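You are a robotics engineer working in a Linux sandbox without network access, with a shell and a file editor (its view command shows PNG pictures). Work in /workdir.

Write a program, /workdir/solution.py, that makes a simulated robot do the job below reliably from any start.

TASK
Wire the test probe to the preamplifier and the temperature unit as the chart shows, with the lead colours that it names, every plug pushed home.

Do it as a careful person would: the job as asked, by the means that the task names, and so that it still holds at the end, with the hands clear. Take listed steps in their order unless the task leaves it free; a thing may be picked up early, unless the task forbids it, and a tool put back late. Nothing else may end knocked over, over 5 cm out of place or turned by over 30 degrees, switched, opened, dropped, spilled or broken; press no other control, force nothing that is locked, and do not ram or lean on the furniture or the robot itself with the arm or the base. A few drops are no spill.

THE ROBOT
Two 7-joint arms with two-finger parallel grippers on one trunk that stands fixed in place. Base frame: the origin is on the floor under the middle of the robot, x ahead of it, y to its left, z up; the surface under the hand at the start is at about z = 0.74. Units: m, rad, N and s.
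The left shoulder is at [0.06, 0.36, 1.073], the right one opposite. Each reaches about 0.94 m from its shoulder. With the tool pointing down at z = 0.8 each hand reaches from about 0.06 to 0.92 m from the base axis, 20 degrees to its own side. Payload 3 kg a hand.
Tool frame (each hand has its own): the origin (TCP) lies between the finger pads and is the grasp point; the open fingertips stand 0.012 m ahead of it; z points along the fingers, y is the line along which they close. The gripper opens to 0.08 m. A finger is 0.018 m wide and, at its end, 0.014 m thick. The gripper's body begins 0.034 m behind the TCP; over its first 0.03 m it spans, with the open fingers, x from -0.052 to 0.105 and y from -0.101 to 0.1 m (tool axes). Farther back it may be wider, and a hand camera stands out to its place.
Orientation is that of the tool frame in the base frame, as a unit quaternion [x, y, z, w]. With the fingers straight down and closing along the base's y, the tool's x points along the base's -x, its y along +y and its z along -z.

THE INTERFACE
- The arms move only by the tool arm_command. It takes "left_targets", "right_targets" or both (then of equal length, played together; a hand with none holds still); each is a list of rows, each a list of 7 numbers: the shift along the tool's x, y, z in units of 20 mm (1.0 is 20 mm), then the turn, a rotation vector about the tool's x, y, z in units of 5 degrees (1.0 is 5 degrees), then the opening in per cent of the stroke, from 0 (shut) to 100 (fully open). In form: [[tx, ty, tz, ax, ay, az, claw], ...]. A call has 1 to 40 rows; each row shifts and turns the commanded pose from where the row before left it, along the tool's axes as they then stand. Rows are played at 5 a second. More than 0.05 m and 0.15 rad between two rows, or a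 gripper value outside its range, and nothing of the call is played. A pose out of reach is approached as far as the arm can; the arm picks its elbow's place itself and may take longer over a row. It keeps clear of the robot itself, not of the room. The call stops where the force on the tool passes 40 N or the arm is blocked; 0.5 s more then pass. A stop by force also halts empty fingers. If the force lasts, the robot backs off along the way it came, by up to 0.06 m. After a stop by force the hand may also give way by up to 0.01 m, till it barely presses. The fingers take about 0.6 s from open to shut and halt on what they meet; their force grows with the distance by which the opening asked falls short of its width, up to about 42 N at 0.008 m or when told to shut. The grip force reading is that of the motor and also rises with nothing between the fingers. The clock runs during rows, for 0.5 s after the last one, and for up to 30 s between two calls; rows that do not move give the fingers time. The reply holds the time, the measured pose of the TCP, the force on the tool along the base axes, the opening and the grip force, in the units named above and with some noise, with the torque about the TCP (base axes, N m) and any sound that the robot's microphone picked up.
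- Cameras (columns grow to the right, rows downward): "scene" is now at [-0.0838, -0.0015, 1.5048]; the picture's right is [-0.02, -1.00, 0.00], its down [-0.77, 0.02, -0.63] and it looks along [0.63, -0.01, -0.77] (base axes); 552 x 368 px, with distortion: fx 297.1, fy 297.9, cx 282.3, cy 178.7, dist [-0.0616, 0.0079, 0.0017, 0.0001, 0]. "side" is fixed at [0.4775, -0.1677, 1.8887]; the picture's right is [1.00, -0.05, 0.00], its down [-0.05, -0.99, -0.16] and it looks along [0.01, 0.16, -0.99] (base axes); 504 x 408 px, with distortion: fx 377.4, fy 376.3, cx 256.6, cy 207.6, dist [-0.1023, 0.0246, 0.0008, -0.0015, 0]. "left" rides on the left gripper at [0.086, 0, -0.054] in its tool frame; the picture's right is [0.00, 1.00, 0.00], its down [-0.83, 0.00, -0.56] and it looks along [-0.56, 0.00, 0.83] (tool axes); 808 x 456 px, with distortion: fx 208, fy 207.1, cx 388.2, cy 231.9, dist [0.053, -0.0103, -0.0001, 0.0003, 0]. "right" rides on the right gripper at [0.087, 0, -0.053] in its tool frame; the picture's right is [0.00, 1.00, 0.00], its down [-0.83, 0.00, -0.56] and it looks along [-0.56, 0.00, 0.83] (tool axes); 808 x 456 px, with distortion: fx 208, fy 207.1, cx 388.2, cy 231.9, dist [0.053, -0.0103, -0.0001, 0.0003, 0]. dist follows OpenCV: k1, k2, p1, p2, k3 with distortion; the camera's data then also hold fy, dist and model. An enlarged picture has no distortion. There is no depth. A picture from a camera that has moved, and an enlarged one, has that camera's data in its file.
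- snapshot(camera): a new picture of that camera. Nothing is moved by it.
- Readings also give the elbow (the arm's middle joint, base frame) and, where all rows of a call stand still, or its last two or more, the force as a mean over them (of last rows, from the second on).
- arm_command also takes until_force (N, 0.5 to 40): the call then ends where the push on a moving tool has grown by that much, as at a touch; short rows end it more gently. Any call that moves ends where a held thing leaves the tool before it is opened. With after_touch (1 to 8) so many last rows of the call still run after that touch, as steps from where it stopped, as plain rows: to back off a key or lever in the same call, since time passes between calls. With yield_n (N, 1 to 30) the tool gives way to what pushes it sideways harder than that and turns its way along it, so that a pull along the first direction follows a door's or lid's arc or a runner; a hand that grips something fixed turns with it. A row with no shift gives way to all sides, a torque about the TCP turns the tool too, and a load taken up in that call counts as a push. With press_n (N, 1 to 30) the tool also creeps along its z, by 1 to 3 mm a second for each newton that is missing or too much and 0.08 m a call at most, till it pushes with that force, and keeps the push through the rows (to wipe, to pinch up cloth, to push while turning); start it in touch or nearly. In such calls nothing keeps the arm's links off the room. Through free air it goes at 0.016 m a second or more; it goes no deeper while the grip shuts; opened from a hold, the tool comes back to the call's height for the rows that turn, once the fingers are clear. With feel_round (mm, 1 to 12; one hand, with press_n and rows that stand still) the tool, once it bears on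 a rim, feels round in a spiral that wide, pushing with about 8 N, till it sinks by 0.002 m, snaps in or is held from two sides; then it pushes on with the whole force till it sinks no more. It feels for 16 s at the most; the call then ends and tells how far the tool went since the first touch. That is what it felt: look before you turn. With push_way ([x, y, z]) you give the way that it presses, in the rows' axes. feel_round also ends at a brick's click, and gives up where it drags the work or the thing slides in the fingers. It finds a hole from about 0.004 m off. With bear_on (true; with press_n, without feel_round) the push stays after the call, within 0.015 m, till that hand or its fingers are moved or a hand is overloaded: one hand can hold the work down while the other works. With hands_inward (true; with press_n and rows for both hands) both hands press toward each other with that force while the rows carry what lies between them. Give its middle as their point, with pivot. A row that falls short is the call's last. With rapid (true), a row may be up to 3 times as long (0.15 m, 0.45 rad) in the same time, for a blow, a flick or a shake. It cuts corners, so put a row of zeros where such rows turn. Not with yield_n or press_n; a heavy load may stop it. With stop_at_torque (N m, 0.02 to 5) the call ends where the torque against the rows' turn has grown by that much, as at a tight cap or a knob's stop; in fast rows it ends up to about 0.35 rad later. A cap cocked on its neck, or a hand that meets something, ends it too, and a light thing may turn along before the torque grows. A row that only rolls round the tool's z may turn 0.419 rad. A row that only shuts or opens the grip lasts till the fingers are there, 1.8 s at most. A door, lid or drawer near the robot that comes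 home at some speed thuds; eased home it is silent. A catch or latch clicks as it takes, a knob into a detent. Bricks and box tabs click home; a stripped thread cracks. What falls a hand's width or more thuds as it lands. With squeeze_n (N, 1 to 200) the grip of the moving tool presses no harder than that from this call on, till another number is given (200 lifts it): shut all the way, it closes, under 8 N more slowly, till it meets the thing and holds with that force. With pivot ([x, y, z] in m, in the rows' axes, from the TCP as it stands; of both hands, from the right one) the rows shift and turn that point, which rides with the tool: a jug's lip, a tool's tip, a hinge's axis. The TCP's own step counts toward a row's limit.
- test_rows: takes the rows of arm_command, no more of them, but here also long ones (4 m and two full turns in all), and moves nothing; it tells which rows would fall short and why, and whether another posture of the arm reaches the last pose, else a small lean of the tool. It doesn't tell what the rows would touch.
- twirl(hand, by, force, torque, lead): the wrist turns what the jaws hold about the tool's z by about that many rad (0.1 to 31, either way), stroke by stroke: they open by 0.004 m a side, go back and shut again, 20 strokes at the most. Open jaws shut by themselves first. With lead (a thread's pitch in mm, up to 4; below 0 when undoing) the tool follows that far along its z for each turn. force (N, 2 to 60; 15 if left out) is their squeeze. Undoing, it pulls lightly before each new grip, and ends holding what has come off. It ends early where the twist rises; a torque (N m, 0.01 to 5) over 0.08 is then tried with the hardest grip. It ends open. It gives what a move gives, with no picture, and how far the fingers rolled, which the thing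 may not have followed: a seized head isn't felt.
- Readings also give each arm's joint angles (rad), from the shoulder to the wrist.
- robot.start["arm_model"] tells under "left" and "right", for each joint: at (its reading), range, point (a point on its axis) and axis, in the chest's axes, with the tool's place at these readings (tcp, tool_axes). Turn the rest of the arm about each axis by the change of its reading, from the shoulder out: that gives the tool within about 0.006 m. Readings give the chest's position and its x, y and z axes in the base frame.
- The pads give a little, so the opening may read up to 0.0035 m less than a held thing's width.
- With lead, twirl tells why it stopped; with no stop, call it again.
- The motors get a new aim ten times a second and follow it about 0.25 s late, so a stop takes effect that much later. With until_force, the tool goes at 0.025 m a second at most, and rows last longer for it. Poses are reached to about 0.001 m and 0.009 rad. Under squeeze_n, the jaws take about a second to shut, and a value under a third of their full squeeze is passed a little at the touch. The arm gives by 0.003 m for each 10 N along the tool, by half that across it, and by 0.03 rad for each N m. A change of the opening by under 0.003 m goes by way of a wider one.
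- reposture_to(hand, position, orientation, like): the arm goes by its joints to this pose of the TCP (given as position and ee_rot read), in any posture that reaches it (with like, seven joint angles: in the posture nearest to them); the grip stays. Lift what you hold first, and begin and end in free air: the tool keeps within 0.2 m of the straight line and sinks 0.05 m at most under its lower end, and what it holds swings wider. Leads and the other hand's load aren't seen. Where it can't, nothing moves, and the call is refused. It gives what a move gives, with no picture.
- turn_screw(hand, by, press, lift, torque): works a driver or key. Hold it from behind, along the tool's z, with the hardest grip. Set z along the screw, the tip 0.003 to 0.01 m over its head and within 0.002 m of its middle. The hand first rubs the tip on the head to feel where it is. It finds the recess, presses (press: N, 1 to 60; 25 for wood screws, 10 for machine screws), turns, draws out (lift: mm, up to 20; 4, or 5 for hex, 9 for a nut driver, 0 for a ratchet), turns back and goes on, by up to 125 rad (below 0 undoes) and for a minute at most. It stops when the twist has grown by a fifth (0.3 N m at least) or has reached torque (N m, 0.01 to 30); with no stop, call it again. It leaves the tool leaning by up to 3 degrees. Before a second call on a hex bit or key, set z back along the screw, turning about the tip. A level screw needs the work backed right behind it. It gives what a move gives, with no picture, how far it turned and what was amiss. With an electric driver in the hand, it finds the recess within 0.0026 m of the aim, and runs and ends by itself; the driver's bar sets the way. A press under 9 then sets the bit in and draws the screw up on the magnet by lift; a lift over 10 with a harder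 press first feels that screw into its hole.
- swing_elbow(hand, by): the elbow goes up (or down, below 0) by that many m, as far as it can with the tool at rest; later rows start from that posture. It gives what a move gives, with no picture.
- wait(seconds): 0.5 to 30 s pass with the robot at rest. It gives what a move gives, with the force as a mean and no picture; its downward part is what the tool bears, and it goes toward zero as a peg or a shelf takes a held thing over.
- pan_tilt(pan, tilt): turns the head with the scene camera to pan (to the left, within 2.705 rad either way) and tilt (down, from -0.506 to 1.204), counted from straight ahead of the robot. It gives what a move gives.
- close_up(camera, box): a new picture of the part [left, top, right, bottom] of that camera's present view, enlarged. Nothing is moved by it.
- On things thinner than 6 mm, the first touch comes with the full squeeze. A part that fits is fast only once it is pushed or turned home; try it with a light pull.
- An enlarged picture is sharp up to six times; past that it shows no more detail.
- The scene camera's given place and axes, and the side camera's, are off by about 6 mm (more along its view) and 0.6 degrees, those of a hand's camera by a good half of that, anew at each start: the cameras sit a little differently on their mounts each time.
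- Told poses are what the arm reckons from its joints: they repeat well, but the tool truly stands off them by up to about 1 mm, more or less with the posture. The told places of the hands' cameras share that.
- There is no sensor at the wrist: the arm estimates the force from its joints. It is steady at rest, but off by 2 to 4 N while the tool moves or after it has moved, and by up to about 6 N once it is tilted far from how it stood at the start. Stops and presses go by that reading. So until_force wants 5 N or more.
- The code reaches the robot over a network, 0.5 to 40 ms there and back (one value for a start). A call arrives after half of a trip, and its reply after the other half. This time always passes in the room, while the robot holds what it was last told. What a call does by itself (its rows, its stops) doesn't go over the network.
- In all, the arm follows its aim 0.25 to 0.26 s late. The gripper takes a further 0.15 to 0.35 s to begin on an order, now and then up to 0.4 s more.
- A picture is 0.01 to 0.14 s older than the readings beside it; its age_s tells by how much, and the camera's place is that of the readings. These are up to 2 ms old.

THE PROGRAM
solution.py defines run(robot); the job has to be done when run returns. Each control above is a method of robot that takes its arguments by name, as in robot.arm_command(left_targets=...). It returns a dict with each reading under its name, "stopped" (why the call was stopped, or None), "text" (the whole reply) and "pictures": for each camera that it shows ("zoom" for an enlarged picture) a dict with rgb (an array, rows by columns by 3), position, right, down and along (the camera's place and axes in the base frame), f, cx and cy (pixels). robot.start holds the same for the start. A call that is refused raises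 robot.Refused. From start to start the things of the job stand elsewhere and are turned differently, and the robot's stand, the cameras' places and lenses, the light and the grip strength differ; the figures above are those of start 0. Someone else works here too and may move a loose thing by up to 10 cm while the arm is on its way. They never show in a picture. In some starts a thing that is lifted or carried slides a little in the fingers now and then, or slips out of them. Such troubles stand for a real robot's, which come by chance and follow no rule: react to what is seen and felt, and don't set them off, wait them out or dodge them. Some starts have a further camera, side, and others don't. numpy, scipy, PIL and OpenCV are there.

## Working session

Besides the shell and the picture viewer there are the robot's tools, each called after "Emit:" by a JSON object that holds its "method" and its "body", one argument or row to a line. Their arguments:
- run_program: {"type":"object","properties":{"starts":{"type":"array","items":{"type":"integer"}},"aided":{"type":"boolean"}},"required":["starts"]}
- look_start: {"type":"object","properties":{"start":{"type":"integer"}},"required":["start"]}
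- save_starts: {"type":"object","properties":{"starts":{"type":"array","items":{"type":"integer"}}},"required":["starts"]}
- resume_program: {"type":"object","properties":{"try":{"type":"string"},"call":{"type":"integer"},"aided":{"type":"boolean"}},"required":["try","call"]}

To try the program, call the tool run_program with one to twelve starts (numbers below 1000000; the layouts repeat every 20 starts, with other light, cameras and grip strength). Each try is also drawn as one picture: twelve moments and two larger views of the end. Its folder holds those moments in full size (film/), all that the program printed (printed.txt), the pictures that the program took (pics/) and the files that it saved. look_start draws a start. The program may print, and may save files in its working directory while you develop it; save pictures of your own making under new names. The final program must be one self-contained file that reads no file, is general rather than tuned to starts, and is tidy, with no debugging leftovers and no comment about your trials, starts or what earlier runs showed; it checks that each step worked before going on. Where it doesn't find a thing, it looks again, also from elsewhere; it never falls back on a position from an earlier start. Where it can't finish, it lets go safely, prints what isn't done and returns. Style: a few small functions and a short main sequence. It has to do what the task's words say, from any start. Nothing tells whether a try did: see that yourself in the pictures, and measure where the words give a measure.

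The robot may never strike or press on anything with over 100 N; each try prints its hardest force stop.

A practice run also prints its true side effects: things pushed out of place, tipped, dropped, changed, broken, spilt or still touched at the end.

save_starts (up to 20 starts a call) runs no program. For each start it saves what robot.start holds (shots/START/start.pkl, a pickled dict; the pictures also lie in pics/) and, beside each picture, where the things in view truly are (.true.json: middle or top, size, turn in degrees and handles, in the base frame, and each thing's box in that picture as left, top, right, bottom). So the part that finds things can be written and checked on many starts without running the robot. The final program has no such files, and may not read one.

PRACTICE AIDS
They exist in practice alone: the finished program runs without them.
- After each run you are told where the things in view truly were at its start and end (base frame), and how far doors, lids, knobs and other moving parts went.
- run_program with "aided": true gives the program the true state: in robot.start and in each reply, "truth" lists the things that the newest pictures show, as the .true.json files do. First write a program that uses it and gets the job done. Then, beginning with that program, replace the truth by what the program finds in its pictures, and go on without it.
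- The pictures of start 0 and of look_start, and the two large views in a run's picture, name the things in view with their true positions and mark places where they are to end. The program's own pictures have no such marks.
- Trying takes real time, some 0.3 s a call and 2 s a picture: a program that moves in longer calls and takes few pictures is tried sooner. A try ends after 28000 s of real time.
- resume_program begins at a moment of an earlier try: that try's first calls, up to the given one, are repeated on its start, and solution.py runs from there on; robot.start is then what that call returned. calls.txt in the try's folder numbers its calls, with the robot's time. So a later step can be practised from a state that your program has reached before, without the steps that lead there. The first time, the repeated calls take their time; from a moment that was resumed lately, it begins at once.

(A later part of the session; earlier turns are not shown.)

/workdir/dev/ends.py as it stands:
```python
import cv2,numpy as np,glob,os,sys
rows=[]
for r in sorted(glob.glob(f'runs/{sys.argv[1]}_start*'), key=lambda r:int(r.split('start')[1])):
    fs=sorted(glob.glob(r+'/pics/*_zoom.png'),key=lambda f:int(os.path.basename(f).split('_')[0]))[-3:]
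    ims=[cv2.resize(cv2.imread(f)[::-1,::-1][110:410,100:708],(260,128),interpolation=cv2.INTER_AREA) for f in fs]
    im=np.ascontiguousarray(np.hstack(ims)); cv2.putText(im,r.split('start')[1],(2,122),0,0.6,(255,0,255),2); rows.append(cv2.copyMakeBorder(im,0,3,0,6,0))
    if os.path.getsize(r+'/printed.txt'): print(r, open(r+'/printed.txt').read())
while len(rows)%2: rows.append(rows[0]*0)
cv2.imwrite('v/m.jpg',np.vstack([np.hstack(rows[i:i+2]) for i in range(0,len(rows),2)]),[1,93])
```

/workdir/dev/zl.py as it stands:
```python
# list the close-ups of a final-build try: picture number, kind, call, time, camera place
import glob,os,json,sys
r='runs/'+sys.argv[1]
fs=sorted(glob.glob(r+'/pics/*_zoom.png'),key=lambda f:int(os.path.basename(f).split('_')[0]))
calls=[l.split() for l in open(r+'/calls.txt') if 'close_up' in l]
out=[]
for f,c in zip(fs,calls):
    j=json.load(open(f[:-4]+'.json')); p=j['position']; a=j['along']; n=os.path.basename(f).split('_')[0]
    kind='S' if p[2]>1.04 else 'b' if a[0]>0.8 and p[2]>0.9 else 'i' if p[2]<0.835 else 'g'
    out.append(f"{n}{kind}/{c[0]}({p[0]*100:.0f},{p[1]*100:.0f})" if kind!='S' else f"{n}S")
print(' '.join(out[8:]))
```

Emit:
{"method": "run_program", "body": {
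  "starts": [212,213,214,215,216,217,218,219,226,227,222,224],
  "aided": false
}}

```text
start 212: the program ran to its end; ended at 1090 s after 670 calls; force stops 0; side effects: none; picture: runs/065_start212/film.png
truly, at the start (base frame, m): blue lead middle [0.435, 0.377, 0.742]; blue plug middle [0.576, 0.41, 0.748], turned -103.0 degrees; blue plug middle [0.546, 0.283, 0.748], turned -103.0 degrees; red lead middle [0.484, 0.193, 0.743]; red plug middle [0.623, 0.237, 0.748], turned -99.0 degrees; red plug middle [0.601, 0.107, 0.748], turned -99.0 degrees; yellow lead middle [0.494, -0.062, 0.743]; yellow plug middle [0.605, 0.029, 0.748], turned -83.0 degrees; yellow plug middle [0.636, -0.1, 0.748], turned -77.0 degrees; green lead middle [0.445, -0.072, 0.743]; green plug middle [0.581, -0.029, 0.748], turned -97.0 degrees; green plug middle [0.567, -0.146, 0.748], turned -95.0 degrees; temperature unit middle [0.789, -0.161, 0.793], turned -87.0 degrees; test probe middle [0.789, 0.052, 0.88], turned -87.0 degrees; preamplifier middle [0.792, 0.307, 0.793], turned -85.0 degrees
truly, at the end (base frame, m): blue lead middle [0.585, 0.175, 0.775]; blue plug middle [0.698, 0.076, 0.784], turned 91.0 degrees; blue plug middle [0.704, 0.274, 0.785], turned -86.0 degrees; red lead middle [0.584, -0.071, 0.772]; red plug middle [0.704, -0.025, 0.785], turned -88.0 degrees; red plug middle [0.695, -0.131, 0.785], turned 93.0 degrees; yellow lead middle [0.595, 0.172, 0.757]; yellow plug middle [0.7, 0.324, 0.785], turned -85.0 degrees; yellow plug middle [0.702, 0.026, 0.785], turned -88.0 degrees; green lead middle [0.578, 0.161, 0.777]; green plug middle [0.699, 0.125, 0.785], turned 93.0 degrees; green plug middle [0.709, 0.224, 0.785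], turned -85.0 degrees

start 213: the program ran to its end; ended at 1040 s after 584 calls; force stops 0; side effects: none; picture: runs/065_start213/film.png
truly, at the start (base frame, m): blue lead middle [0.433, 0.291, 0.743]; blue plug middle [0.563, 0.356, 0.748], turned -90.0 degrees; blue plug middle [0.562, 0.225, 0.748], turned -90.0 degrees; red lead middle [0.474, 0.006, 0.743]; red plug middle [0.618, 0.026, 0.748], turned -109.0 degrees; red plug middle [0.574, -0.099, 0.748], turned -109.0 degrees; yellow lead middle [0.422, -0.07, 0.744]; yellow plug middle [0.562, -0.028, 0.748], turned -98.0 degrees; yellow plug middle [0.539, -0.158, 0.748], turned -101.0 degrees; green lead middle [0.481, -0.296, 0.743]; green plug middle [0.619, -0.251, 0.748], turned -99.0 degrees; green plug middle [0.599, -0.382, 0.748], turned -99.0 degrees; preamplifier middle [0.761, 0.207, 0.793], turned -90.0 degrees; wiring chart middle [0.948, 0.256, 0.903], turned -90.0 degrees; test probe middle [0.763, -0.033, 0.88], turned -87.0 degrees; temperature unit middle [0.792, -0.245, 0.793], turned -87.0 degrees
truly, at the end (base frame, m): blue lead middle [0.551, 0.084, 0.759]; blue plug middle [0.671, 0.182, 0.784], turned -90.0 degrees; blue plug middle [0.677, -0.011, 0.785], turned -88.0 degrees; red lead middle [0.564, -0.173, 0.765]; red plug middle [0.7, -0.215, 0.784], turned 94.0 degrees; red plug middle [0.682, -0.111, 0.784], turned 92.0 degrees; yellow lead middle [0.568, 0.082, 0.758]; yellow plug middle [0.671, 0.232, 0.785], turned -89.0 degrees; yellow plug middle [0.68, -0.061, 0.785], turned -88.0 degrees; green lead middle [0.561, 0.102, 0.774]; green plug middle [0.669, 0.132, 0.784], turned 92.0 degrees; green plug middle [0.675, 0.039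, 0.784], turned -87.0 degrees

start 214: the program ran to its end; ended at 933 s after 537 calls; force stops 0; side effects: none; picture: runs/065_start214/film.png
truly, at the start (base frame, m): blue lead middle [0.372, 0.184, 0.743]; blue plug middle [0.5, 0.254, 0.748], turned -88.0 degrees; blue plug middle [0.504, 0.122, 0.748], turned -88.0 degrees; red lead middle [0.395, 0.028, 0.743]; red plug middle [0.54, 0.022, 0.748], turned -119.0 degrees; red plug middle [0.475, -0.093, 0.748], turned -119.0 degrees; yellow lead middle [0.421, -0.184, 0.743]; yellow plug middle [0.554, -0.125, 0.748], turned -93.0 degrees; yellow plug middle [0.547, -0.257, 0.748], turned -93.0 degrees; green lead middle [0.454, -0.39, 0.743]; green plug middle [0.597, -0.362, 0.748], turned -106.0 degrees; green plug middle [0.561, -0.489, 0.748], turned -106.0 degrees; preamplifier middle [0.696, 0.12, 0.793], turned -87.0 degrees; wiring chart middle [0.899, 0.14, 0.903], turned -90.0 degrees; temperature unit middle [0.722, -0.349, 0.793], turned -91.0 degrees; test probe middle [0.677, -0.139, 0.88], turned -90.0 degrees
truly, at the end (base frame, m): blue lead middle [0.478, -0.009, 0.76]; blue plug middle [0.607, 0.09, 0.785], turned -87.0 degrees; blue plug middle [0.592, -0.115, 0.785], turned -90.0 degrees; red lead middle [0.488, -0.28, 0.759]; red plug middle [0.592, -0.215, 0.785], turned -90.0 degrees; red plug middle [0.632, -0.312, 0.785], turned -91.0 degrees; yellow lead middle [0.49, -0.011, 0.765]; yellow plug middle [0.604, 0.14, 0.785], turned -87.0 degrees; yellow plug middle [0.592, -0.165, 0.785], turned -90.0 degrees; green lead middle [0.474, -0.011, 0.757]; green plug middle [0.609, 0.04, 0.785], turned -87.0 degrees; green plug middle [0.591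, -0.065, 0.785], turned -89.0 degrees; temperature unit middle [0.722, -0.349, 0.793], turned -91.0 degrees

start 215: the program ran to its end; ended at 948 s after 583 calls; force stops 0; side effects: none; picture: runs/065_start215/film.png
truly, at the start (base frame, m): blue lead middle [0.311, 0.163, 0.743]; blue plug middle [0.452, 0.199, 0.748], turned -102.0 degrees; blue plug middle [0.424, 0.071, 0.748], turned -102.0 degrees; red lead middle [0.366, -0.012, 0.743]; red plug middle [0.497, 0.051, 0.748], turned -91.0 degrees; red plug middle [0.495, -0.081, 0.748], turned -91.0 degrees; yellow lead middle [0.344, -0.228, 0.743]; yellow plug middle [0.468, -0.151, 0.748], turned -85.0 degrees; yellow plug middle [0.479, -0.283, 0.748], turned -85.0 degrees; green lead middle [0.318, -0.478, 0.743]; green plug middle [0.391, -0.352, 0.748], turned -57.0 degrees; green plug middle [0.463, -0.463, 0.748], turned -57.0 degrees; test probe middle [0.643, -0.141, 0.88], turned -86.0 degrees; temperature unit middle [0.673, -0.383, 0.793], turned -125.0 degrees
truly, at the end (base frame, m): blue lead middle [0.431, -0.024, 0.759]; blue plug middle [0.556, -0.121, 0.784], turned 96.0 degrees; blue plug middle [0.549, 0.081, 0.785], turned -91.0 degrees; red lead middle [0.497, -0.23, 0.761]; red plug middle [0.634, -0.326, 0.785], turned 65.0 degrees; red plug middle [0.563, -0.221, 0.785], turned -86.0 degrees; yellow lead middle [0.448, -0.022, 0.769]; yellow plug middle [0.55, 0.131, 0.786], turned -91.0 degrees; yellow plug middle [0.56, -0.171, 0.785], turned -86.0 degrees; green lead middle [0.424, -0.02, 0.76]; green plug middle [0.547, 0.031, 0.785], turned -92.0 degrees; green plug middle [0.553, -0.072, 0.785], turned -86.0 degrees; temperature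 unit middle [0.701, -0.396, 0.793], turned -115.0 degrees

start 216: the program ran to its end; ended at 845 s after 498 calls; force stops 0; side effects: none; picture: runs/065_start216/film.png
truly, at the start (base frame, m): blue lead middle [0.507, 0.13, 0.743]; blue plug middle [0.607, 0.236, 0.748], turned -70.0 degrees; blue plug middle [0.652, 0.112, 0.748], turned -70.0 degrees; red lead middle [0.495, -0.024, 0.744]; red plug middle [0.632, 0.022, 0.748], turned -98.0 degrees; red plug middle [0.614, -0.108, 0.748], turned -101.0 degrees; yellow lead middle [0.492, -0.109, 0.743]; yellow plug middle [0.631, -0.063, 0.748], turned -99.0 degrees; yellow plug middle [0.61, -0.194, 0.748], turned -99.0 degrees; green lead middle [0.49, -0.466, 0.743]; green plug middle [0.564, -0.341, 0.748], turned -58.0 degrees; green plug middle [0.635, -0.452, 0.748], turned -58.0 degrees; temperature unit middle [0.794, -0.353, 0.793], turned -87.0 degrees
truly, at the end (base frame, m): blue lead middle [0.581, -0.005, 0.761]; blue plug middle [0.696, 0.095, 0.785], turned -89.0 degrees; blue plug middle [0.712, -0.103, 0.784], turned -91.0 degrees; red lead middle [0.579, -0.26, 0.759]; red plug middle [0.71, -0.203, 0.785], turned -92.0 degrees; red plug middle [0.702, -0.323, 0.784], turned -88.0 degrees; yellow lead middle [0.598, 0.001, 0.76]; yellow plug middle [0.711, -0.153, 0.785], turned -92.0 degrees; yellow plug middle [0.695, 0.145, 0.785], turned 92.0 degrees; green lead middle [0.579, -0.01, 0.759]; green plug middle [0.698, 0.045, 0.784], turned -89.0 degrees; green plug middle [0.714, -0.053, 0.785], turned -91.0 degrees

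start 217: the program ran to its end; ended at 897 s after 533 calls; force stops 0; side effects: none; picture: runs/065_start217/film.png
truly, at the start (base frame, m): blue lead middle [0.372, 0.27, 0.743]; blue plug middle [0.502, 0.335, 0.748], turned -90.0 degrees; blue plug middle [0.502, 0.204, 0.748], turned -90.0 degrees; red lead middle [0.403, -0.012, 0.743]; red plug middle [0.486, 0.111, 0.748], turned -53.0 degrees; red plug middle [0.542, 0.004, 0.748], turned -59.0 degrees; yellow lead middle [0.397, -0.071, 0.746]; yellow plug middle [0.538, -0.064, 0.748], turned -112.0 degrees; yellow plug middle [0.497, -0.178, 0.748], turned -117.0 degrees; green lead middle [0.385, -0.21, 0.743]; green plug middle [0.503, -0.13, 0.748], turned -87.0 degrees; green plug middle [0.524, -0.262, 0.748], turned -85.0 degrees; preamplifier middle [0.691, 0.215, 0.793], turned -90.0 degrees; temperature unit middle [0.698, -0.257, 0.793], turned -92.0 degrees; test probe middle [0.706, -0.03, 0.88], turned -92.0 degrees; wiring chart middle [0.894, 0.237, 0.903], turned -91.0 degrees
truly, at the end (base frame, m): blue lead middle [0.489, 0.094, 0.759]; blue plug middle [0.601, 0.19, 0.785], turned -89.0 degrees; blue plug middle [0.622, -0.002, 0.785], turned -93.0 degrees; red lead middle [0.488, -0.147, 0.774]; red plug middle [0.61, -0.218, 0.785], turned -92.0 degrees; red plug middle [0.618, -0.102, 0.785], turned 87.0 degrees; yellow lead middle [0.501, 0.092, 0.763]; yellow plug middle [0.601, 0.24, 0.785], turned -90.0 degrees; yellow plug middle [0.62, -0.051, 0.785], turned -93.0 degrees; green lead middle [0.488, 0.089, 0.757]; green plug middle [0.601, 0.14, 0.784], turned -90.0 degrees; green plug middle [0.624, 0.048, 0.784], turned -91.0 degrees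; temperature unit middle [0.698, -0.257, 0.793], turned -92.0 degrees

start 218: the program ran to its end; ended at 851 s after 497 calls; force stops 0; side effects: none; picture: runs/065_start218/film.png
truly, at the start (base frame, m): blue lead middle [0.358, 0.134, 0.743]; blue plug middle [0.469, 0.228, 0.748], turned -77.0 degrees; blue plug middle [0.499, 0.1, 0.748], turned -77.0 degrees; red lead middle [0.347, -0.106, 0.743]; red plug middle [0.476, -0.039, 0.748], turned -89.0 degrees; red plug middle [0.477, -0.171, 0.748], turned -89.0 degrees; yellow lead middle [0.39, -0.174, 0.744]; yellow plug middle [0.527, -0.124, 0.748], turned -98.0 degrees; yellow plug middle [0.51, -0.256, 0.748], turned -97.0 degrees; green lead middle [0.33, -0.358, 0.742]; green plug middle [0.438, -0.261, 0.748], turned -75.0 degrees; green plug middle [0.472, -0.387, 0.748], turned -75.0 degrees; preamplifier middle [0.689, 0.136, 0.793], turned -86.0 degrees; wiring chart middle [0.896, 0.141, 0.903], turned -91.0 degrees; test probe middle [0.693, -0.125, 0.88], turned -82.0 degrees; temperature unit middle [0.73, -0.383, 0.793], turned -114.0 degrees
truly, at the end (base frame, m): blue lead middle [0.484, -0.005, 0.761]; blue plug middle [0.605, -0.112, 0.785], turned -81.0 degrees; blue plug middle [0.601, 0.104, 0.785], turned 95.0 degrees; red lead middle [0.532, -0.24, 0.761]; red plug middle [0.662, -0.314, 0.784], turned -114.0 degrees; red plug middle [0.62, -0.212, 0.785], turned -80.0 degrees; yellow lead middle [0.506, -0.008, 0.76]; yellow plug middle [0.613, -0.162, 0.785], turned -82.0 degrees; yellow plug middle [0.597, 0.154, 0.785], turned 95.0 degrees; green lead middle [0.475, -0.014, 0.76]; green plug middle [0.605, 0.055, 0.785], turned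 -86.0 degrees; green plug middle [0.598, -0.063, 0.785], turned -81.0 degrees; temperature unit middle [0.73, -0.383, 0.793], turned -114.0 degrees

start 219: the program ran to its end; ended at 1223 s after 727 calls; force stops 3, the hardest at 40 N; side effects: none; picture: runs/065_start219/film.png
truly, at the start (base frame, m): blue lead middle [0.398, 0.217, 0.743]; blue plug middle [0.542, 0.204, 0.748], turned -122.0 degrees; blue plug middle [0.473, 0.093, 0.748], turned -122.0 degrees; red lead middle [0.464, -0.009, 0.744]; red plug middle [0.575, 0.073, 0.748], turned -83.0 degrees; red plug middle [0.609, -0.052, 0.748], turned -82.0 degrees; yellow lead middle [0.493, -0.143, 0.745]; yellow plug middle [0.633, -0.147, 0.748], turned -122.0 degrees; yellow plug middle [0.578, -0.269, 0.748], turned -120.0 degrees; green lead middle [0.478, -0.44, 0.743]; green plug middle [0.575, -0.332, 0.748], turned -69.0 degrees; green plug middle [0.623, -0.455, 0.748], turned -69.0 degrees
truly, at the end (base frame, m): blue lead middle [0.56, -0.038, 0.777]; blue plug middle [0.674, -0.118, 0.785], turned 88.0 degrees; blue plug middle [0.654, 0.075, 0.785], turned -83.0 degrees; red lead middle [0.578, -0.263, 0.77]; red plug middle [0.729, -0.322, 0.785], turned 71.0 degrees; red plug middle [0.668, -0.218, 0.785], turned -93.0 degrees; yellow lead middle [0.55, -0.028, 0.758]; yellow plug middle [0.648, 0.125, 0.784], turned -84.0 degrees; yellow plug middle [0.671, -0.168, 0.785], turned -94.0 degrees; green lead middle [0.547, -0.026, 0.786]; green plug middle [0.677, -0.068, 0.785], turned -94.0 degrees; green plug middle [0.66, 0.025, 0.785], turned 95.0 degrees

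start 226: the program ran to its end; ended at 928 s after 541 calls; force stops 1, the hardest at 40 N; side effects: none; picture: runs/065_start226/film.png
truly, at the start (base frame, m): blue lead middle [0.379, 0.308, 0.743]; blue plug middle [0.49, 0.402, 0.748], turned -77.0 degrees; blue plug middle [0.52, 0.274, 0.748], turned -77.0 degrees; red lead middle [0.382, 0.103, 0.743]; red plug middle [0.501, 0.187, 0.748], turned -82.0 degrees; red plug middle [0.52, 0.056, 0.748], turned -82.0 degrees; yellow lead middle [0.324, 0.011, 0.744]; yellow plug middle [0.439, 0.099, 0.748], turned -78.0 degrees; yellow plug middle [0.464, -0.029, 0.748], turned -79.0 degrees; green lead middle [0.306, -0.263, 0.743]; green plug middle [0.42, -0.174, 0.748], turned -79.0 degrees; green plug middle [0.446, -0.303, 0.748], turned -79.0 degrees; temperature unit middle [0.698, -0.225, 0.793], turned -109.0 degrees; preamplifier middle [0.639, 0.277, 0.793], turned -89.0 degrees; test probe middle [0.651, 0.013, 0.88], turned -94.0 degrees
truly, at the end (base frame, m): blue lead middle [0.466, 0.118, 0.771]; blue plug middle [0.567, 0.044, 0.785], turned -93.0 degrees; blue plug middle [0.548, 0.25, 0.784], turned -89.0 degrees; red lead middle [0.471, -0.117, 0.758]; red plug middle [0.561, -0.056, 0.785], turned -94.0 degrees; red plug middle [0.624, -0.162, 0.785], turned -109.0 degrees; yellow lead middle [0.451, 0.15, 0.759]; yellow plug middle [0.548, 0.3, 0.785], turned -89.0 degrees; yellow plug middle [0.564, -0.006, 0.784], turned -94.0 degrees; green lead middle [0.47, 0.205, 0.782]; green plug middle [0.571, 0.094, 0.785], turned 88.0 degrees; green plug middle [0.55, 0.2, 0.785], turned -88.0 degrees; preamplifier middle [0.64, 0.277, 0.793], turned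 -89.0 degrees

start 227: the program ran to its end; ended at 1396 s after 829 calls; force stops 0; side effects: none; picture: runs/065_start227/film.png
truly, at the start (base frame, m): blue lead middle [0.306, 0.261, 0.744]; blue plug middle [0.399, 0.374, 0.748], turned -67.0 degrees; blue plug middle [0.451, 0.252, 0.748], turned -64.0 degrees; red lead middle [0.391, 0.152, 0.743]; red plug middle [0.526, 0.2, 0.748], turned -100.0 degrees; red plug middle [0.512, 0.069, 0.748], turned -95.0 degrees; yellow lead middle [0.359, -0.031, 0.743]; yellow plug middle [0.495, 0.021, 0.748], turned -96.0 degrees; yellow plug middle [0.481, -0.111, 0.748], turned -96.0 degrees; green lead middle [0.37, -0.231, 0.743]; green plug middle [0.515, -0.218, 0.748], turned -112.0 degrees; green plug middle [0.466, -0.341, 0.748], turned -112.0 degrees; temperature unit middle [0.659, -0.219, 0.793], turned -108.0 degrees; test probe middle [0.664, 0.015, 0.88], turned -87.0 degrees; preamplifier middle [0.662, 0.265, 0.793], turned -93.0 degrees; wiring chart middle [0.849, 0.29, 0.903], turned -90.0 degrees
truly, at the end (base frame, m): blue lead middle [0.456, 0.14, 0.758]; blue plug middle [0.57, 0.244, 0.785], turned 88.0 degrees; blue plug middle [0.578, 0.035, 0.784], turned -87.0 degrees; red lead middle [0.469, -0.116, 0.775]; red plug middle [0.584, -0.065, 0.785], turned -86.0 degrees; red plug middle [0.584, -0.159, 0.785], turned 73.0 degrees; yellow lead middle [0.474, 0.14, 0.758]; yellow plug middle [0.573, 0.294, 0.785], turned -92.0 degrees; yellow plug middle [0.581, -0.015, 0.785], turned -88.0 degrees; green lead middle [0.456, 0.133, 0.783]; green plug middle [0.575, 0.085, 0.785], turned -87.0 degrees; green plug middle [0.568, 0.194, 0.785], turned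 86.0 degrees; preamplifier middle [0.662, 0.265, 0.793], turned -93.0 degrees; temperature unit middle [0.659, -0.219, 0.793], turned -108.0 degrees

start 222: the program ran to its end; ended at 896 s after 531 calls; force stops 0; side effects: none; picture: runs/065_start222/film.png
truly, at the start (base frame, m): blue lead middle [0.311, 0.259, 0.743]; blue plug middle [0.447, 0.31, 0.748], turned -96.0 degrees; blue plug middle [0.433, 0.179, 0.748], turned -96.0 degrees; red lead middle [0.384, 0.001, 0.744]; red plug middle [0.526, 0.049, 0.748], turned -97.0 degrees; red plug middle [0.497, -0.087, 0.748], turned -100.0 degrees; yellow lead middle [0.378, -0.137, 0.743]; yellow plug middle [0.48, -0.031, 0.748], turned -72.0 degrees; yellow plug middle [0.522, -0.161, 0.748], turned -72.0 degrees; green lead middle [0.319, -0.238, 0.744]; green plug middle [0.463, -0.218, 0.748], turned -109.0 degrees; green plug middle [0.421, -0.343, 0.748], turned -110.0 degrees; temperature unit middle [0.668, -0.257, 0.793], turned -98.0 degrees; preamplifier middle [0.643, 0.243, 0.793], turned -81.0 degrees; test probe middle [0.664, -0.012, 0.88], turned -91.0 degrees; wiring chart middle [0.847, 0.207, 0.903], turned -91.0 degrees
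truly, at the end (base frame, m): blue lead middle [0.446, 0.098, 0.756]; blue plug middle [0.557, 0.203, 0.784], turned -81.0 degrees; blue plug middle [0.579, 0.015, 0.785], turned -91.0 degrees; red lead middle [0.453, -0.144, 0.759]; red plug middle [0.577, -0.085, 0.785], turned -91.0 degrees; red plug middle [0.583, -0.21, 0.785], turned -98.0 degrees; yellow lead middle [0.453, 0.102, 0.761]; yellow plug middle [0.55, 0.253, 0.785], turned -81.0 degrees; yellow plug middle [0.578, -0.035, 0.785], turned -92.0 degrees; green lead middle [0.448, 0.086, 0.766]; green plug middle [0.58, 0.065, 0.785], turned 89.0 degrees; green plug middle [0.566, 0.154, 0.785], turned 99.0 degrees; preamplifier middle [0.643, 0.243, 0.793], turned -81.0 degrees; temperature unit middle [0.668, -0.257, 0.793], turned -98.0 degrees

start 224: the program ran to its end; ended at 1122 s after 627 calls; force stops 0; side effects: none; picture: runs/065_start224/film.png
truly, at the start (base frame, m): blue lead middle [0.38, 0.239, 0.743]; blue plug middle [0.504, 0.314, 0.748], turned -86.0 degrees; blue plug middle [0.514, 0.183, 0.748], turned -86.0 degrees; red lead middle [0.408, -0.072, 0.743]; red plug middle [0.535, -0.001, 0.748], turned -88.0 degrees; red plug middle [0.54, -0.133, 0.748], turned -88.0 degrees; yellow lead middle [0.391, -0.161, 0.744]; yellow plug middle [0.513, -0.081, 0.748], turned -83.0 degrees; yellow plug middle [0.527, -0.212, 0.748], turned -84.0 degrees; green lead middle [0.343, -0.339, 0.743]; green plug middle [0.483, -0.302, 0.748], turned -102.0 degrees; green plug middle [0.456, -0.431, 0.748], turned -102.0 degrees; temperature unit middle [0.646, -0.33, 0.793], turned -95.0 degrees; wiring chart middle [0.844, 0.148, 0.903], turned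 -89.0 degrees; preamplifier middle [0.646, 0.173, 0.793], turned -95.0 degrees; test probe middle [0.655, -0.085, 0.88], turned -90.0 degrees
truly, at the end (base frame, m): blue lead middle [0.442, 0.052, 0.757]; blue plug middle [0.553, 0.156, 0.785], turned -94.0 degrees; blue plug middle [0.57, -0.059, 0.784], turned -91.0 degrees; red lead middle [0.438, -0.215, 0.759]; red plug middle [0.57, -0.16, 0.785], turned -90.0 degrees; red plug middle [0.559, -0.287, 0.785], turned -95.0 degrees; yellow lead middle [0.461, 0.049, 0.767]; yellow plug middle [0.558, 0.206, 0.786], turned -95.0 degrees; yellow plug middle [0.57, -0.11, 0.785], turned -90.0 degrees; green lead middle [0.452, 0.075, 0.762]; green plug middle [0.57, -0.009, 0.785], turned -91.0 degrees; green plug middle [0.549, 0.106, 0.785], turned -94.0 degrees; temperature unit middle [0.646, -0.33, 0.793], turned -95.0 degrees
```

```bash
cd /workdir && grep -n "log(" solution.py | cut -c1-80; cat runs/065_*/printed.txt; python3 dev/zl.py 065_start226; awk 'NR>1 && $4=="arm_command" {printf "%s:%.1f ", $1,$2-p} {p=$2}' runs/065_start226/calls.txt | cut -c230-; echo; python3 dev/zl.py 065_start219 | cut -c1-420;  awk 'NR>40 && NR<135 && $4=="arm_command" {printf "%s:%.1f ", $1,$2-p} {p=$2}' runs/065_start219/calls.txt; python3 dev/ends.py 065
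```

```text
509:    shade = np.log(cv2.GaussianBlur(grey, (0, 0), 0.8) + 20)
1168:    shade = cv2.GaussianBlur(np.log(view.tint(socket.colour) + 0.08), (0, 0
057S 063S 072g/62(39,17) 075i/64(39,17) 094b/77(40,-4) 098i/81(43,-5) 120g/100(44,-5) 125S 131S 140g/118(36,-15) 142i/120(36,-15) 152g/128(47,-11) 156i/132(49,-13) 178g/152(50,-14) 183S 189S 198g/170(41,25) 200i/172(41,25) 216b/185(39,25) 221i/189(42,25) 241g/208(43,25) 248S 254S 262g/228(44,27) 264i/230(44,27) 273b/238(41,6) 277i/242(44,5) 298g/262(45,6) 306S 311S 325g/287(30,-33) 345g/305(32,-22) 350S 355S 364g/323(38,-27) 366i/325(38,-27) 381b/338(39,20) 385i/342(42,20) 404g/361(43,20) 410S 415S 423g/379(32,11) 425i/381(32,11) 434b/389(41,11) 438i/393(44,10) 457g/412(44,9) 464S 470S 478g/432(38,6) 480i/434(38,7) 494b/447(39,30) 498i/451(42,30) 518g/470(43,30) 525S 530S 538g/490(31,11) 540i/492(31,11) 549b/500(40,1) 553i/504(43,0) 571g/522(44,0) 579b/529(39,27) 584b/534(40,3) 589g/539(46,-14)
2:14.3 73:2.9 74:8.2 75:5.7 76:4.8 78:2.4 79:3.4 80:1.5 82:1.0 83:0.7 84:1.1 85:1.1 86:1.1 87:1.1 88:1.1 89:1.1 90:1.2 91:1.0 92:1.1 93:1.1 94:1.2 95:1.1 96:1.1 97:0.7 98:1.5 99:1.5 102:3.3 104:1.7 107:2.4 109:1.9 112:1.9 116:2.1 117:1.5 119:3.6 121:1.7 122:0.7 123:1.5 124:1.3 125:1.5 126:5.1 127:5.0 129:2.4 130:3.4 131:1.5 133:1.1 134:0.7 135:1.1 136:1.1 137:1.1 138:1.1 139:1.1 140:1.1 141:1.1 142:1.1 143:1.1 144:1.1 145:1.1 146:1.1 147:1.1 148:1.1 149:0.7 150:1.9 151:1.7 154:2.5 156:1.7 159:1.7 161:2.0 164:1.9 168:2.2 169:2.2 171:3.6 173:1.9 174:0.7 175:1.6 176:1.3 177:1.5 178:5.2 179:17.1 180:5.6 181:2.9 182:8.2 183:5.7 184:5.0 186:2.4 187:3.4 188:1.5 190:1.0 191:0.7 192:1.1 193:1.1 194:1.1 195:1.1 196:1.1 197:1.1 198:1.1 199:1.1 200:1.1 201:1.1 202:1.1 203:1.1 204:1.1 205:0.7 206:2.0 207:1.5 210:2.1 212:0.7 214:2.4 217:2.4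 219:1.9 222:1.9 226:2.7 227:1.5 229:3.6 231:1.8 232:0.7 233:1.5 234:1.1 235:1.5 236:5.2 237:6.1 239:2.6 240:3.5 241:1.5 243:1.7 244:0.7 245:1.1 246:1.1 247:1.1 248:1.1 249:1.1 250:1.1 251:1.1 252:1.1 253:1.1 254:1.1 255:1.1 256:1.1 257:1.2 258:1.1 259:0.7 260:1.5 261:1.7 264:3.1 266:0.7 268:2.5 271:2.5 273:1.9 276:2.7 285:2.1 286:1.5 288:4.6 289:0.7 290:1.5 291:1.3 292:0.9 293:5.3 294:16.4 295:15.3 296:2.9 297:6.9 298:7.8 299:6.7 300:5.6 301:1.1 302:1.2 303:1.6 304:2.0 307:2.2 309:1.9 312:1.7 314:1.9 317:2.7 321:2.5 322:1.5 324:3.8 326:1.8 327:0.7 328:1.5 329:1.1 330:1.5 331:5.1 332:16.4 333:9.0 334:2.8 335:6.4 336:6.7 337:6.6 339:2.5 340:3.4 341:1.5 343:1.0 344:0.7 345:1.1 346:1.1 347:1.1 348:1.1 349:1.1 350:1.1 351:1.2 352:1.1 353:1.1 354:1.0 355:1.2 356:1.1 357:1.1 358:0.7 359:1.3 360:1.5 363:3.9 365:2.5 368:2.4 370:1.9 373:2.6 377:2.5 378:2.6 380:3.7 382:1.7 383:0.7 384:1.5 385:1.1 386:1.5 387:5.2 388:5.3 390:2.3 391:3.4 392:1.5 394:0.9 395:0.7 396:1.1 397:1.1 398:1.1 399:1.1 400:1.1 401:1.1 402:1.1 403:1.2 404:1.1 405:1.1 406:1.1 407:1.1 408:1.1 409:0.7 410:1.5 411:1.5 414:2.7 416:0.7 418:1.9 421:1.9 423:2.6 426:2.7 430:3.2 431:1.6 433:4.3 435:1.9 436:0.7 437:1.5 438:1.3 439:1.5 440:5.1 441:16.4 442:1.6 443:2.9 444:6.9 445:7.4 446:7.2 448:2.4 449:3.4 450:1.5 452:0.9 453:0.7 454:1.1 455:1.1 456:1.1 457:1.1 458:1.1 459:1.1 460:1.1 461:1.1 462:1.1 463:1.1 464:1.1 465:1.1 466:1.1 467:0.7 468:1.9 469:2.4 472:3.0 474:0.7 476:2.4 479:1.8 481:1.9 484:1.9 488:2.6 489:2.3 491:4.3 493:1.8 494:0.7 495:1.5 496:1.3 497:1.7 498:5.2 499:5.5 501:2.5 502:3.4 503:1.5 505:0.9 506:0.7 507:1.1 508:1.1 509:1.1 510:1.1 511:1.1 512:1.1 513:1.1 514:1.1 515:1.1 516:1.1 517:1.1 518:1.1 519:0.8 520:1.5 521:1.5 524:3.1 526:0.7 528:2.3 531:2.6 533:2.9 536:3.1 538:2.3 541:2.5 

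057g/49(57,-28) 086g/73(56,-29) 092S 098S 107g/91(50,-7) 110i/93(50,-7) 128b/106(50,-21) 132i/110(53,-21) 153g/129(55,-21) 159S 164S 173g/147(37,-27) 188g/160(44,-40) 194S 199S 208g/178(47,-39) 210i/180(48,-39) 219g/188(58,-27) 223i/192(60,-28) 243g/211(60,-30) 249S 254S 263g/229(38,15) 265i/231(38,15) 280b/244(49,5) 284i/248(52,6) 305g/268(53,6) 311S 316S 324g/286(45,-2) 326i/288(45,-2) 335b/296(51,-11) 339i/300(54,
41:2.5 43:3.6 46:3.5 48:2.4 50:1.2 51:3.4 52:1.1 53:1.1 54:1.1 55:1.1 56:1.2 57:1.1 58:1.1 59:1.1 60:1.1 61:0.9 62:1.1 63:1.1 64:1.1 65:1.0 66:1.1 67:1.1 68:1.1 69:1.0 70:1.7 72:1.1 75:2.3 77:3.3 80:3.3 82:1.7 85:1.5 89:2.7 90:1.5 92:3.7 94:1.8 95:0.7 96:1.5 97:1.3 98:1.7 99:5.2 100:16.4 101:14.8 102:2.9 103:8.3 104:6.6 105:7.6 107:2.4 108:3.3 109:1.5 111:1.0 112:0.7 113:1.1 114:1.1 115:1.1 116:1.1 117:1.1 118:1.1 119:1.1 120:1.1 121:1.1 122:1.1 123:1.1 124:1.1 125:1.2 126:0.7 127:1.5 128:1.5 131:2.5 133:3.3 
```

View /workdir/v/m.jpg

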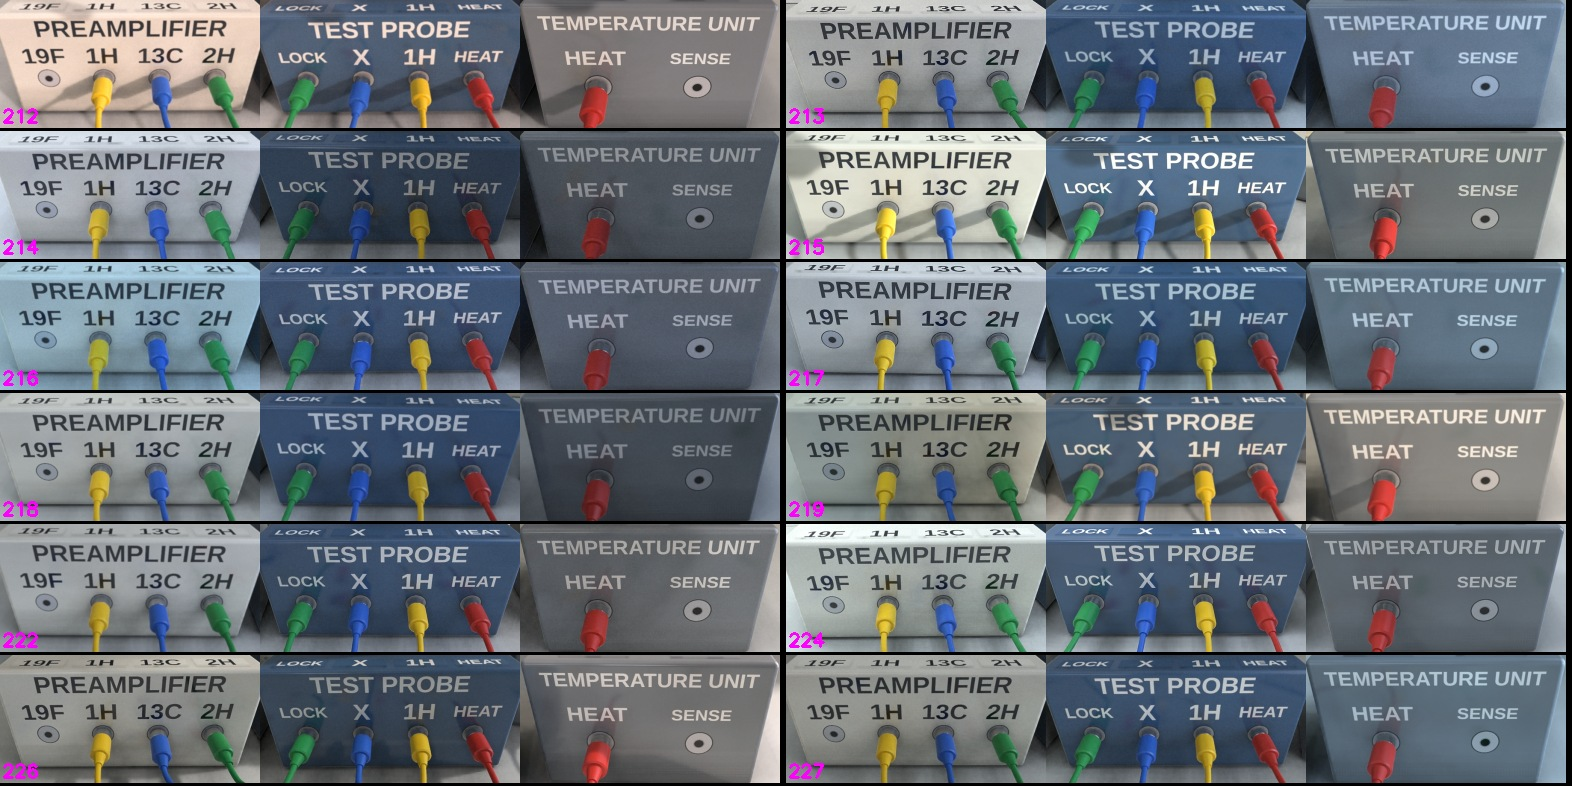

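```bash
cd /workdir && cat > solution.py <<'EOF'
def run(robot):
    print("\n".join(l for l in robot.start["text"].splitlines() if l.startswith(("right_", "stop")) and "joint" not in l))
    robot.snapshot(camera="right")
EOF
```

```text
(no output)
```

Emit:
{"method": "resume_program", "body": {
  "try": "065_start219",
  "call": 69
}}

```text
start 219: the program ran to its end; ended at 86 s after 1 calls; force stops 3, the hardest at 40 N; side effects: vt unit is still touched; picture: runs/066_start219/film.png
truly, at the start (base frame, m): blue lead middle [0.398, 0.217, 0.743]; blue plug middle [0.542, 0.204, 0.748], turned -122.0 degrees; blue plug middle [0.473, 0.093, 0.748], turned -122.0 degrees; red lead middle [0.464, -0.009, 0.744]; red plug middle [0.575, 0.073, 0.748], turned -83.0 degrees; red plug middle [0.609, -0.052, 0.748], turned -82.0 degrees; yellow lead middle [0.493, -0.143, 0.745]; yellow plug middle [0.633, -0.147, 0.748], turned -122.0 degrees; yellow plug middle [0.578, -0.269, 0.748], turned -120.0 degrees; green lead middle [0.478, -0.44, 0.743]; green plug middle [0.575, -0.332, 0.748], turned -69.0 degrees; green plug middle [0.623, -0.455, 0.748], turned -69.0 degrees
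truly, at the end (base frame, m): blue lead middle [0.398, 0.217, 0.743]; blue plug middle [0.542, 0.204, 0.748], turned -122.0 degrees; blue plug middle [0.473, 0.093, 0.748], turned -122.0 degrees; red lead middle [0.464, -0.009, 0.744]; red plug middle [0.575, 0.073, 0.748], turned -83.0 degrees; red plug middle [0.609, -0.052, 0.748], turned -82.0 degrees; yellow lead middle [0.493, -0.143, 0.745]; yellow plug middle [0.633, -0.147, 0.748], turned -122.0 degrees; yellow plug middle [0.578, -0.269, 0.748], turned -120.0 degrees; green lead middle [0.478, -0.44, 0.743]; green plug middle [0.575, -0.332, 0.748], turned -69.0 degrees; green plug middle [0.623, -0.455, 0.748], turned -69.0 degrees; temperature unit middle [0.803, -0.386, 0.793], turned -110.0 degrees; test probe middle [0.758, -0.149, 0.88], turned -94.0 degrees
right_position: [0.7024, -0.4035, 0.8033]
right_ee_rot: [0.184, 0.96, -0.042, 0.207]
right_wrist_force: [0.2, 0.4, -0.4]
right_mean force: [-14.47, 0.94, -1.4]
right_ft_torque: [-0.08, -0.22, -0.02]
right_gripper_width: 0.0
right_grip_force: 0.7
right_elbow: [0.299, -0.1878, 1.2142]
stops so far: 3, the hardest at 40 N
stopped in row 3 (right hand): the force on the tool passed its limit at 40 N (the readings are from after the stop); the commanded pose is now the measured one
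```

Emit:
{"method": "resume_program", "body": {
  "try": "065_start226",
  "call": 292
}}

```text
start 226: the program ran to its end; ended at 467 s after 1 calls; force stops 1, the hardest at 40 N; side effects: coax green is still touched; picture: runs/067_start226/film.png
truly, at the start (base frame, m): blue lead middle [0.379, 0.308, 0.743]; blue plug middle [0.49, 0.402, 0.748], turned -77.0 degrees; blue plug middle [0.52, 0.274, 0.748], turned -77.0 degrees; red lead middle [0.382, 0.103, 0.743]; red plug middle [0.501, 0.187, 0.748], turned -82.0 degrees; red plug middle [0.52, 0.056, 0.748], turned -82.0 degrees; yellow lead middle [0.324, 0.011, 0.744]; yellow plug middle [0.439, 0.099, 0.748], turned -78.0 degrees; yellow plug middle [0.464, -0.029, 0.748], turned -79.0 degrees; green lead middle [0.306, -0.263, 0.743]; green plug middle [0.42, -0.174, 0.748], turned -79.0 degrees; green plug middle [0.446, -0.303, 0.748], turned -79.0 degrees; temperature unit middle [0.698, -0.225, 0.793], turned -109.0 degrees; preamplifier middle [0.639, 0.277, 0.793], turned -89.0 degrees; test probe middle [0.651, 0.013, 0.88], turned -94.0 degrees
truly, at the end (base frame, m): blue lead middle [0.463, 0.153, 0.762]; blue plug middle [0.568, 0.044, 0.785], turned -95.0 degrees; blue plug middle [0.55, 0.25, 0.785], turned -89.0 degrees; red lead middle [0.469, -0.108, 0.759]; red plug middle [0.561, -0.056, 0.785], turned -94.0 degrees; red plug middle [0.624, -0.162, 0.785], turned -109.0 degrees; yellow lead middle [0.35, 0.039, 0.743]; yellow plug middle [0.489, 0.058, 0.748], turned -108.0 degrees; yellow plug middle [0.465, -0.029, 0.748], turned -90.0 degrees; green lead middle [0.306, -0.263, 0.743]; green plug middle [0.42, -0.174, 0.748], turned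 -79.0 degrees; green plug middle [0.446, -0.303, 0.748], turned -79.0 degrees; temperature unit middle [0.698, -0.225, 0.793], turned -109.0 degrees; preamplifier middle [0.64, 0.277, 0.793], turned -89.0 degrees; test probe middle [0.651, 0.013, 0.88], turned -94.0 degrees
right_position: [0.3866, -0.3154, 0.7536]
right_ee_rot: [-0.085, 0.996, -0.002, -0.001]
right_wrist_force: [1.0, 0.9, 0.3]
right_mean force: [-0.7, 2.11, 4.28]
right_ft_torque: [-0.02, -0.13, 0.02]
right_gripper_width: 0.0042
right_grip_force: 2.8
right_elbow: [0.0701, -0.0509, 1.1779]
stops so far: 1, the hardest at 40 N
stopped in row 1 (right hand): the force on the tool passed its limit at 40 N (the readings are from after the stop); the commanded pose is now the measured one
```

```bash
cd /workdir && cp dev/sol065.py solution.py && cmp solution.py runs/065_start212/solution.py && echo restored; f=runs/058_start123/log.txt; n=$(grep -n "passed its limit" $f | head -1 | cut -d: -f1); sed -n "$((n-6)),$((n+2))p" $f | sed -E 's/ q=\[[^]]*\]//' | cut -c1-270
```

```text
restored
[450] FLAT (0.3502 -0.0459 0.7480 y-69.2 p-0.0 r0.0) 0.3859 no truth
[450] TAIL [np.float32(0.59108543), np.float32(0.5241749)]
[451]    t=762.8 l (0.3483 -0.0406 0.7768 y-24.0 p22.8 r0.2) err=[0.  0.2 1.2] F=[-0.5 -0.6 -0.7] w=0.0477  
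[452]    t=763.6 l (0.3476 -0.0407 0.7755 y-24.4 p23.1 r-0.4) err=[-0.6  0.4  1.1] F=[-0.6 -1.8 -1.2] w=0.0477  
[453]    t=765.1 l (0.3485 -0.0411 0.7593 y-24.3 p23.1 r-0.5) err=[ 0.3 -0.   1.8] F=[-0.4 -0.9  0. ] w=0.0477  
[454]    t=766.5 l (0.3481 -0.0411 0.7558 y-24.3 p23.1 r-0.3) err=[-0.1 -0.   2. ] F=[-0.7 -2.   1.2] w=0.0477  
[455]    t=767.5 l (0.3479 -0.0406 0.7557 y-24.3 p23.1 r0.0) err=[0. 0. 0.] F=[-0.9 -1.3 -1.5] w=0.0443 stopped in row 1 (left hand): the force on the tool passed its limit at 40 N (the readings 
[456]    t=768.7 l (0.3482 -0.0406 0.7556 y-24.2 p23.0 r-0.1) err=[ 0.3  0.  -0.1] F=[-1.  -1.3 -1.1] w=0.0542  
[457]    t=770.6 l (0.3386 -0.0364 0.8719 y-24.2 p23.1 r-0.2) err=[-0.3  0.2 -0.1] F=[-0.4  1.1 -1.7] w=0.0542  
```

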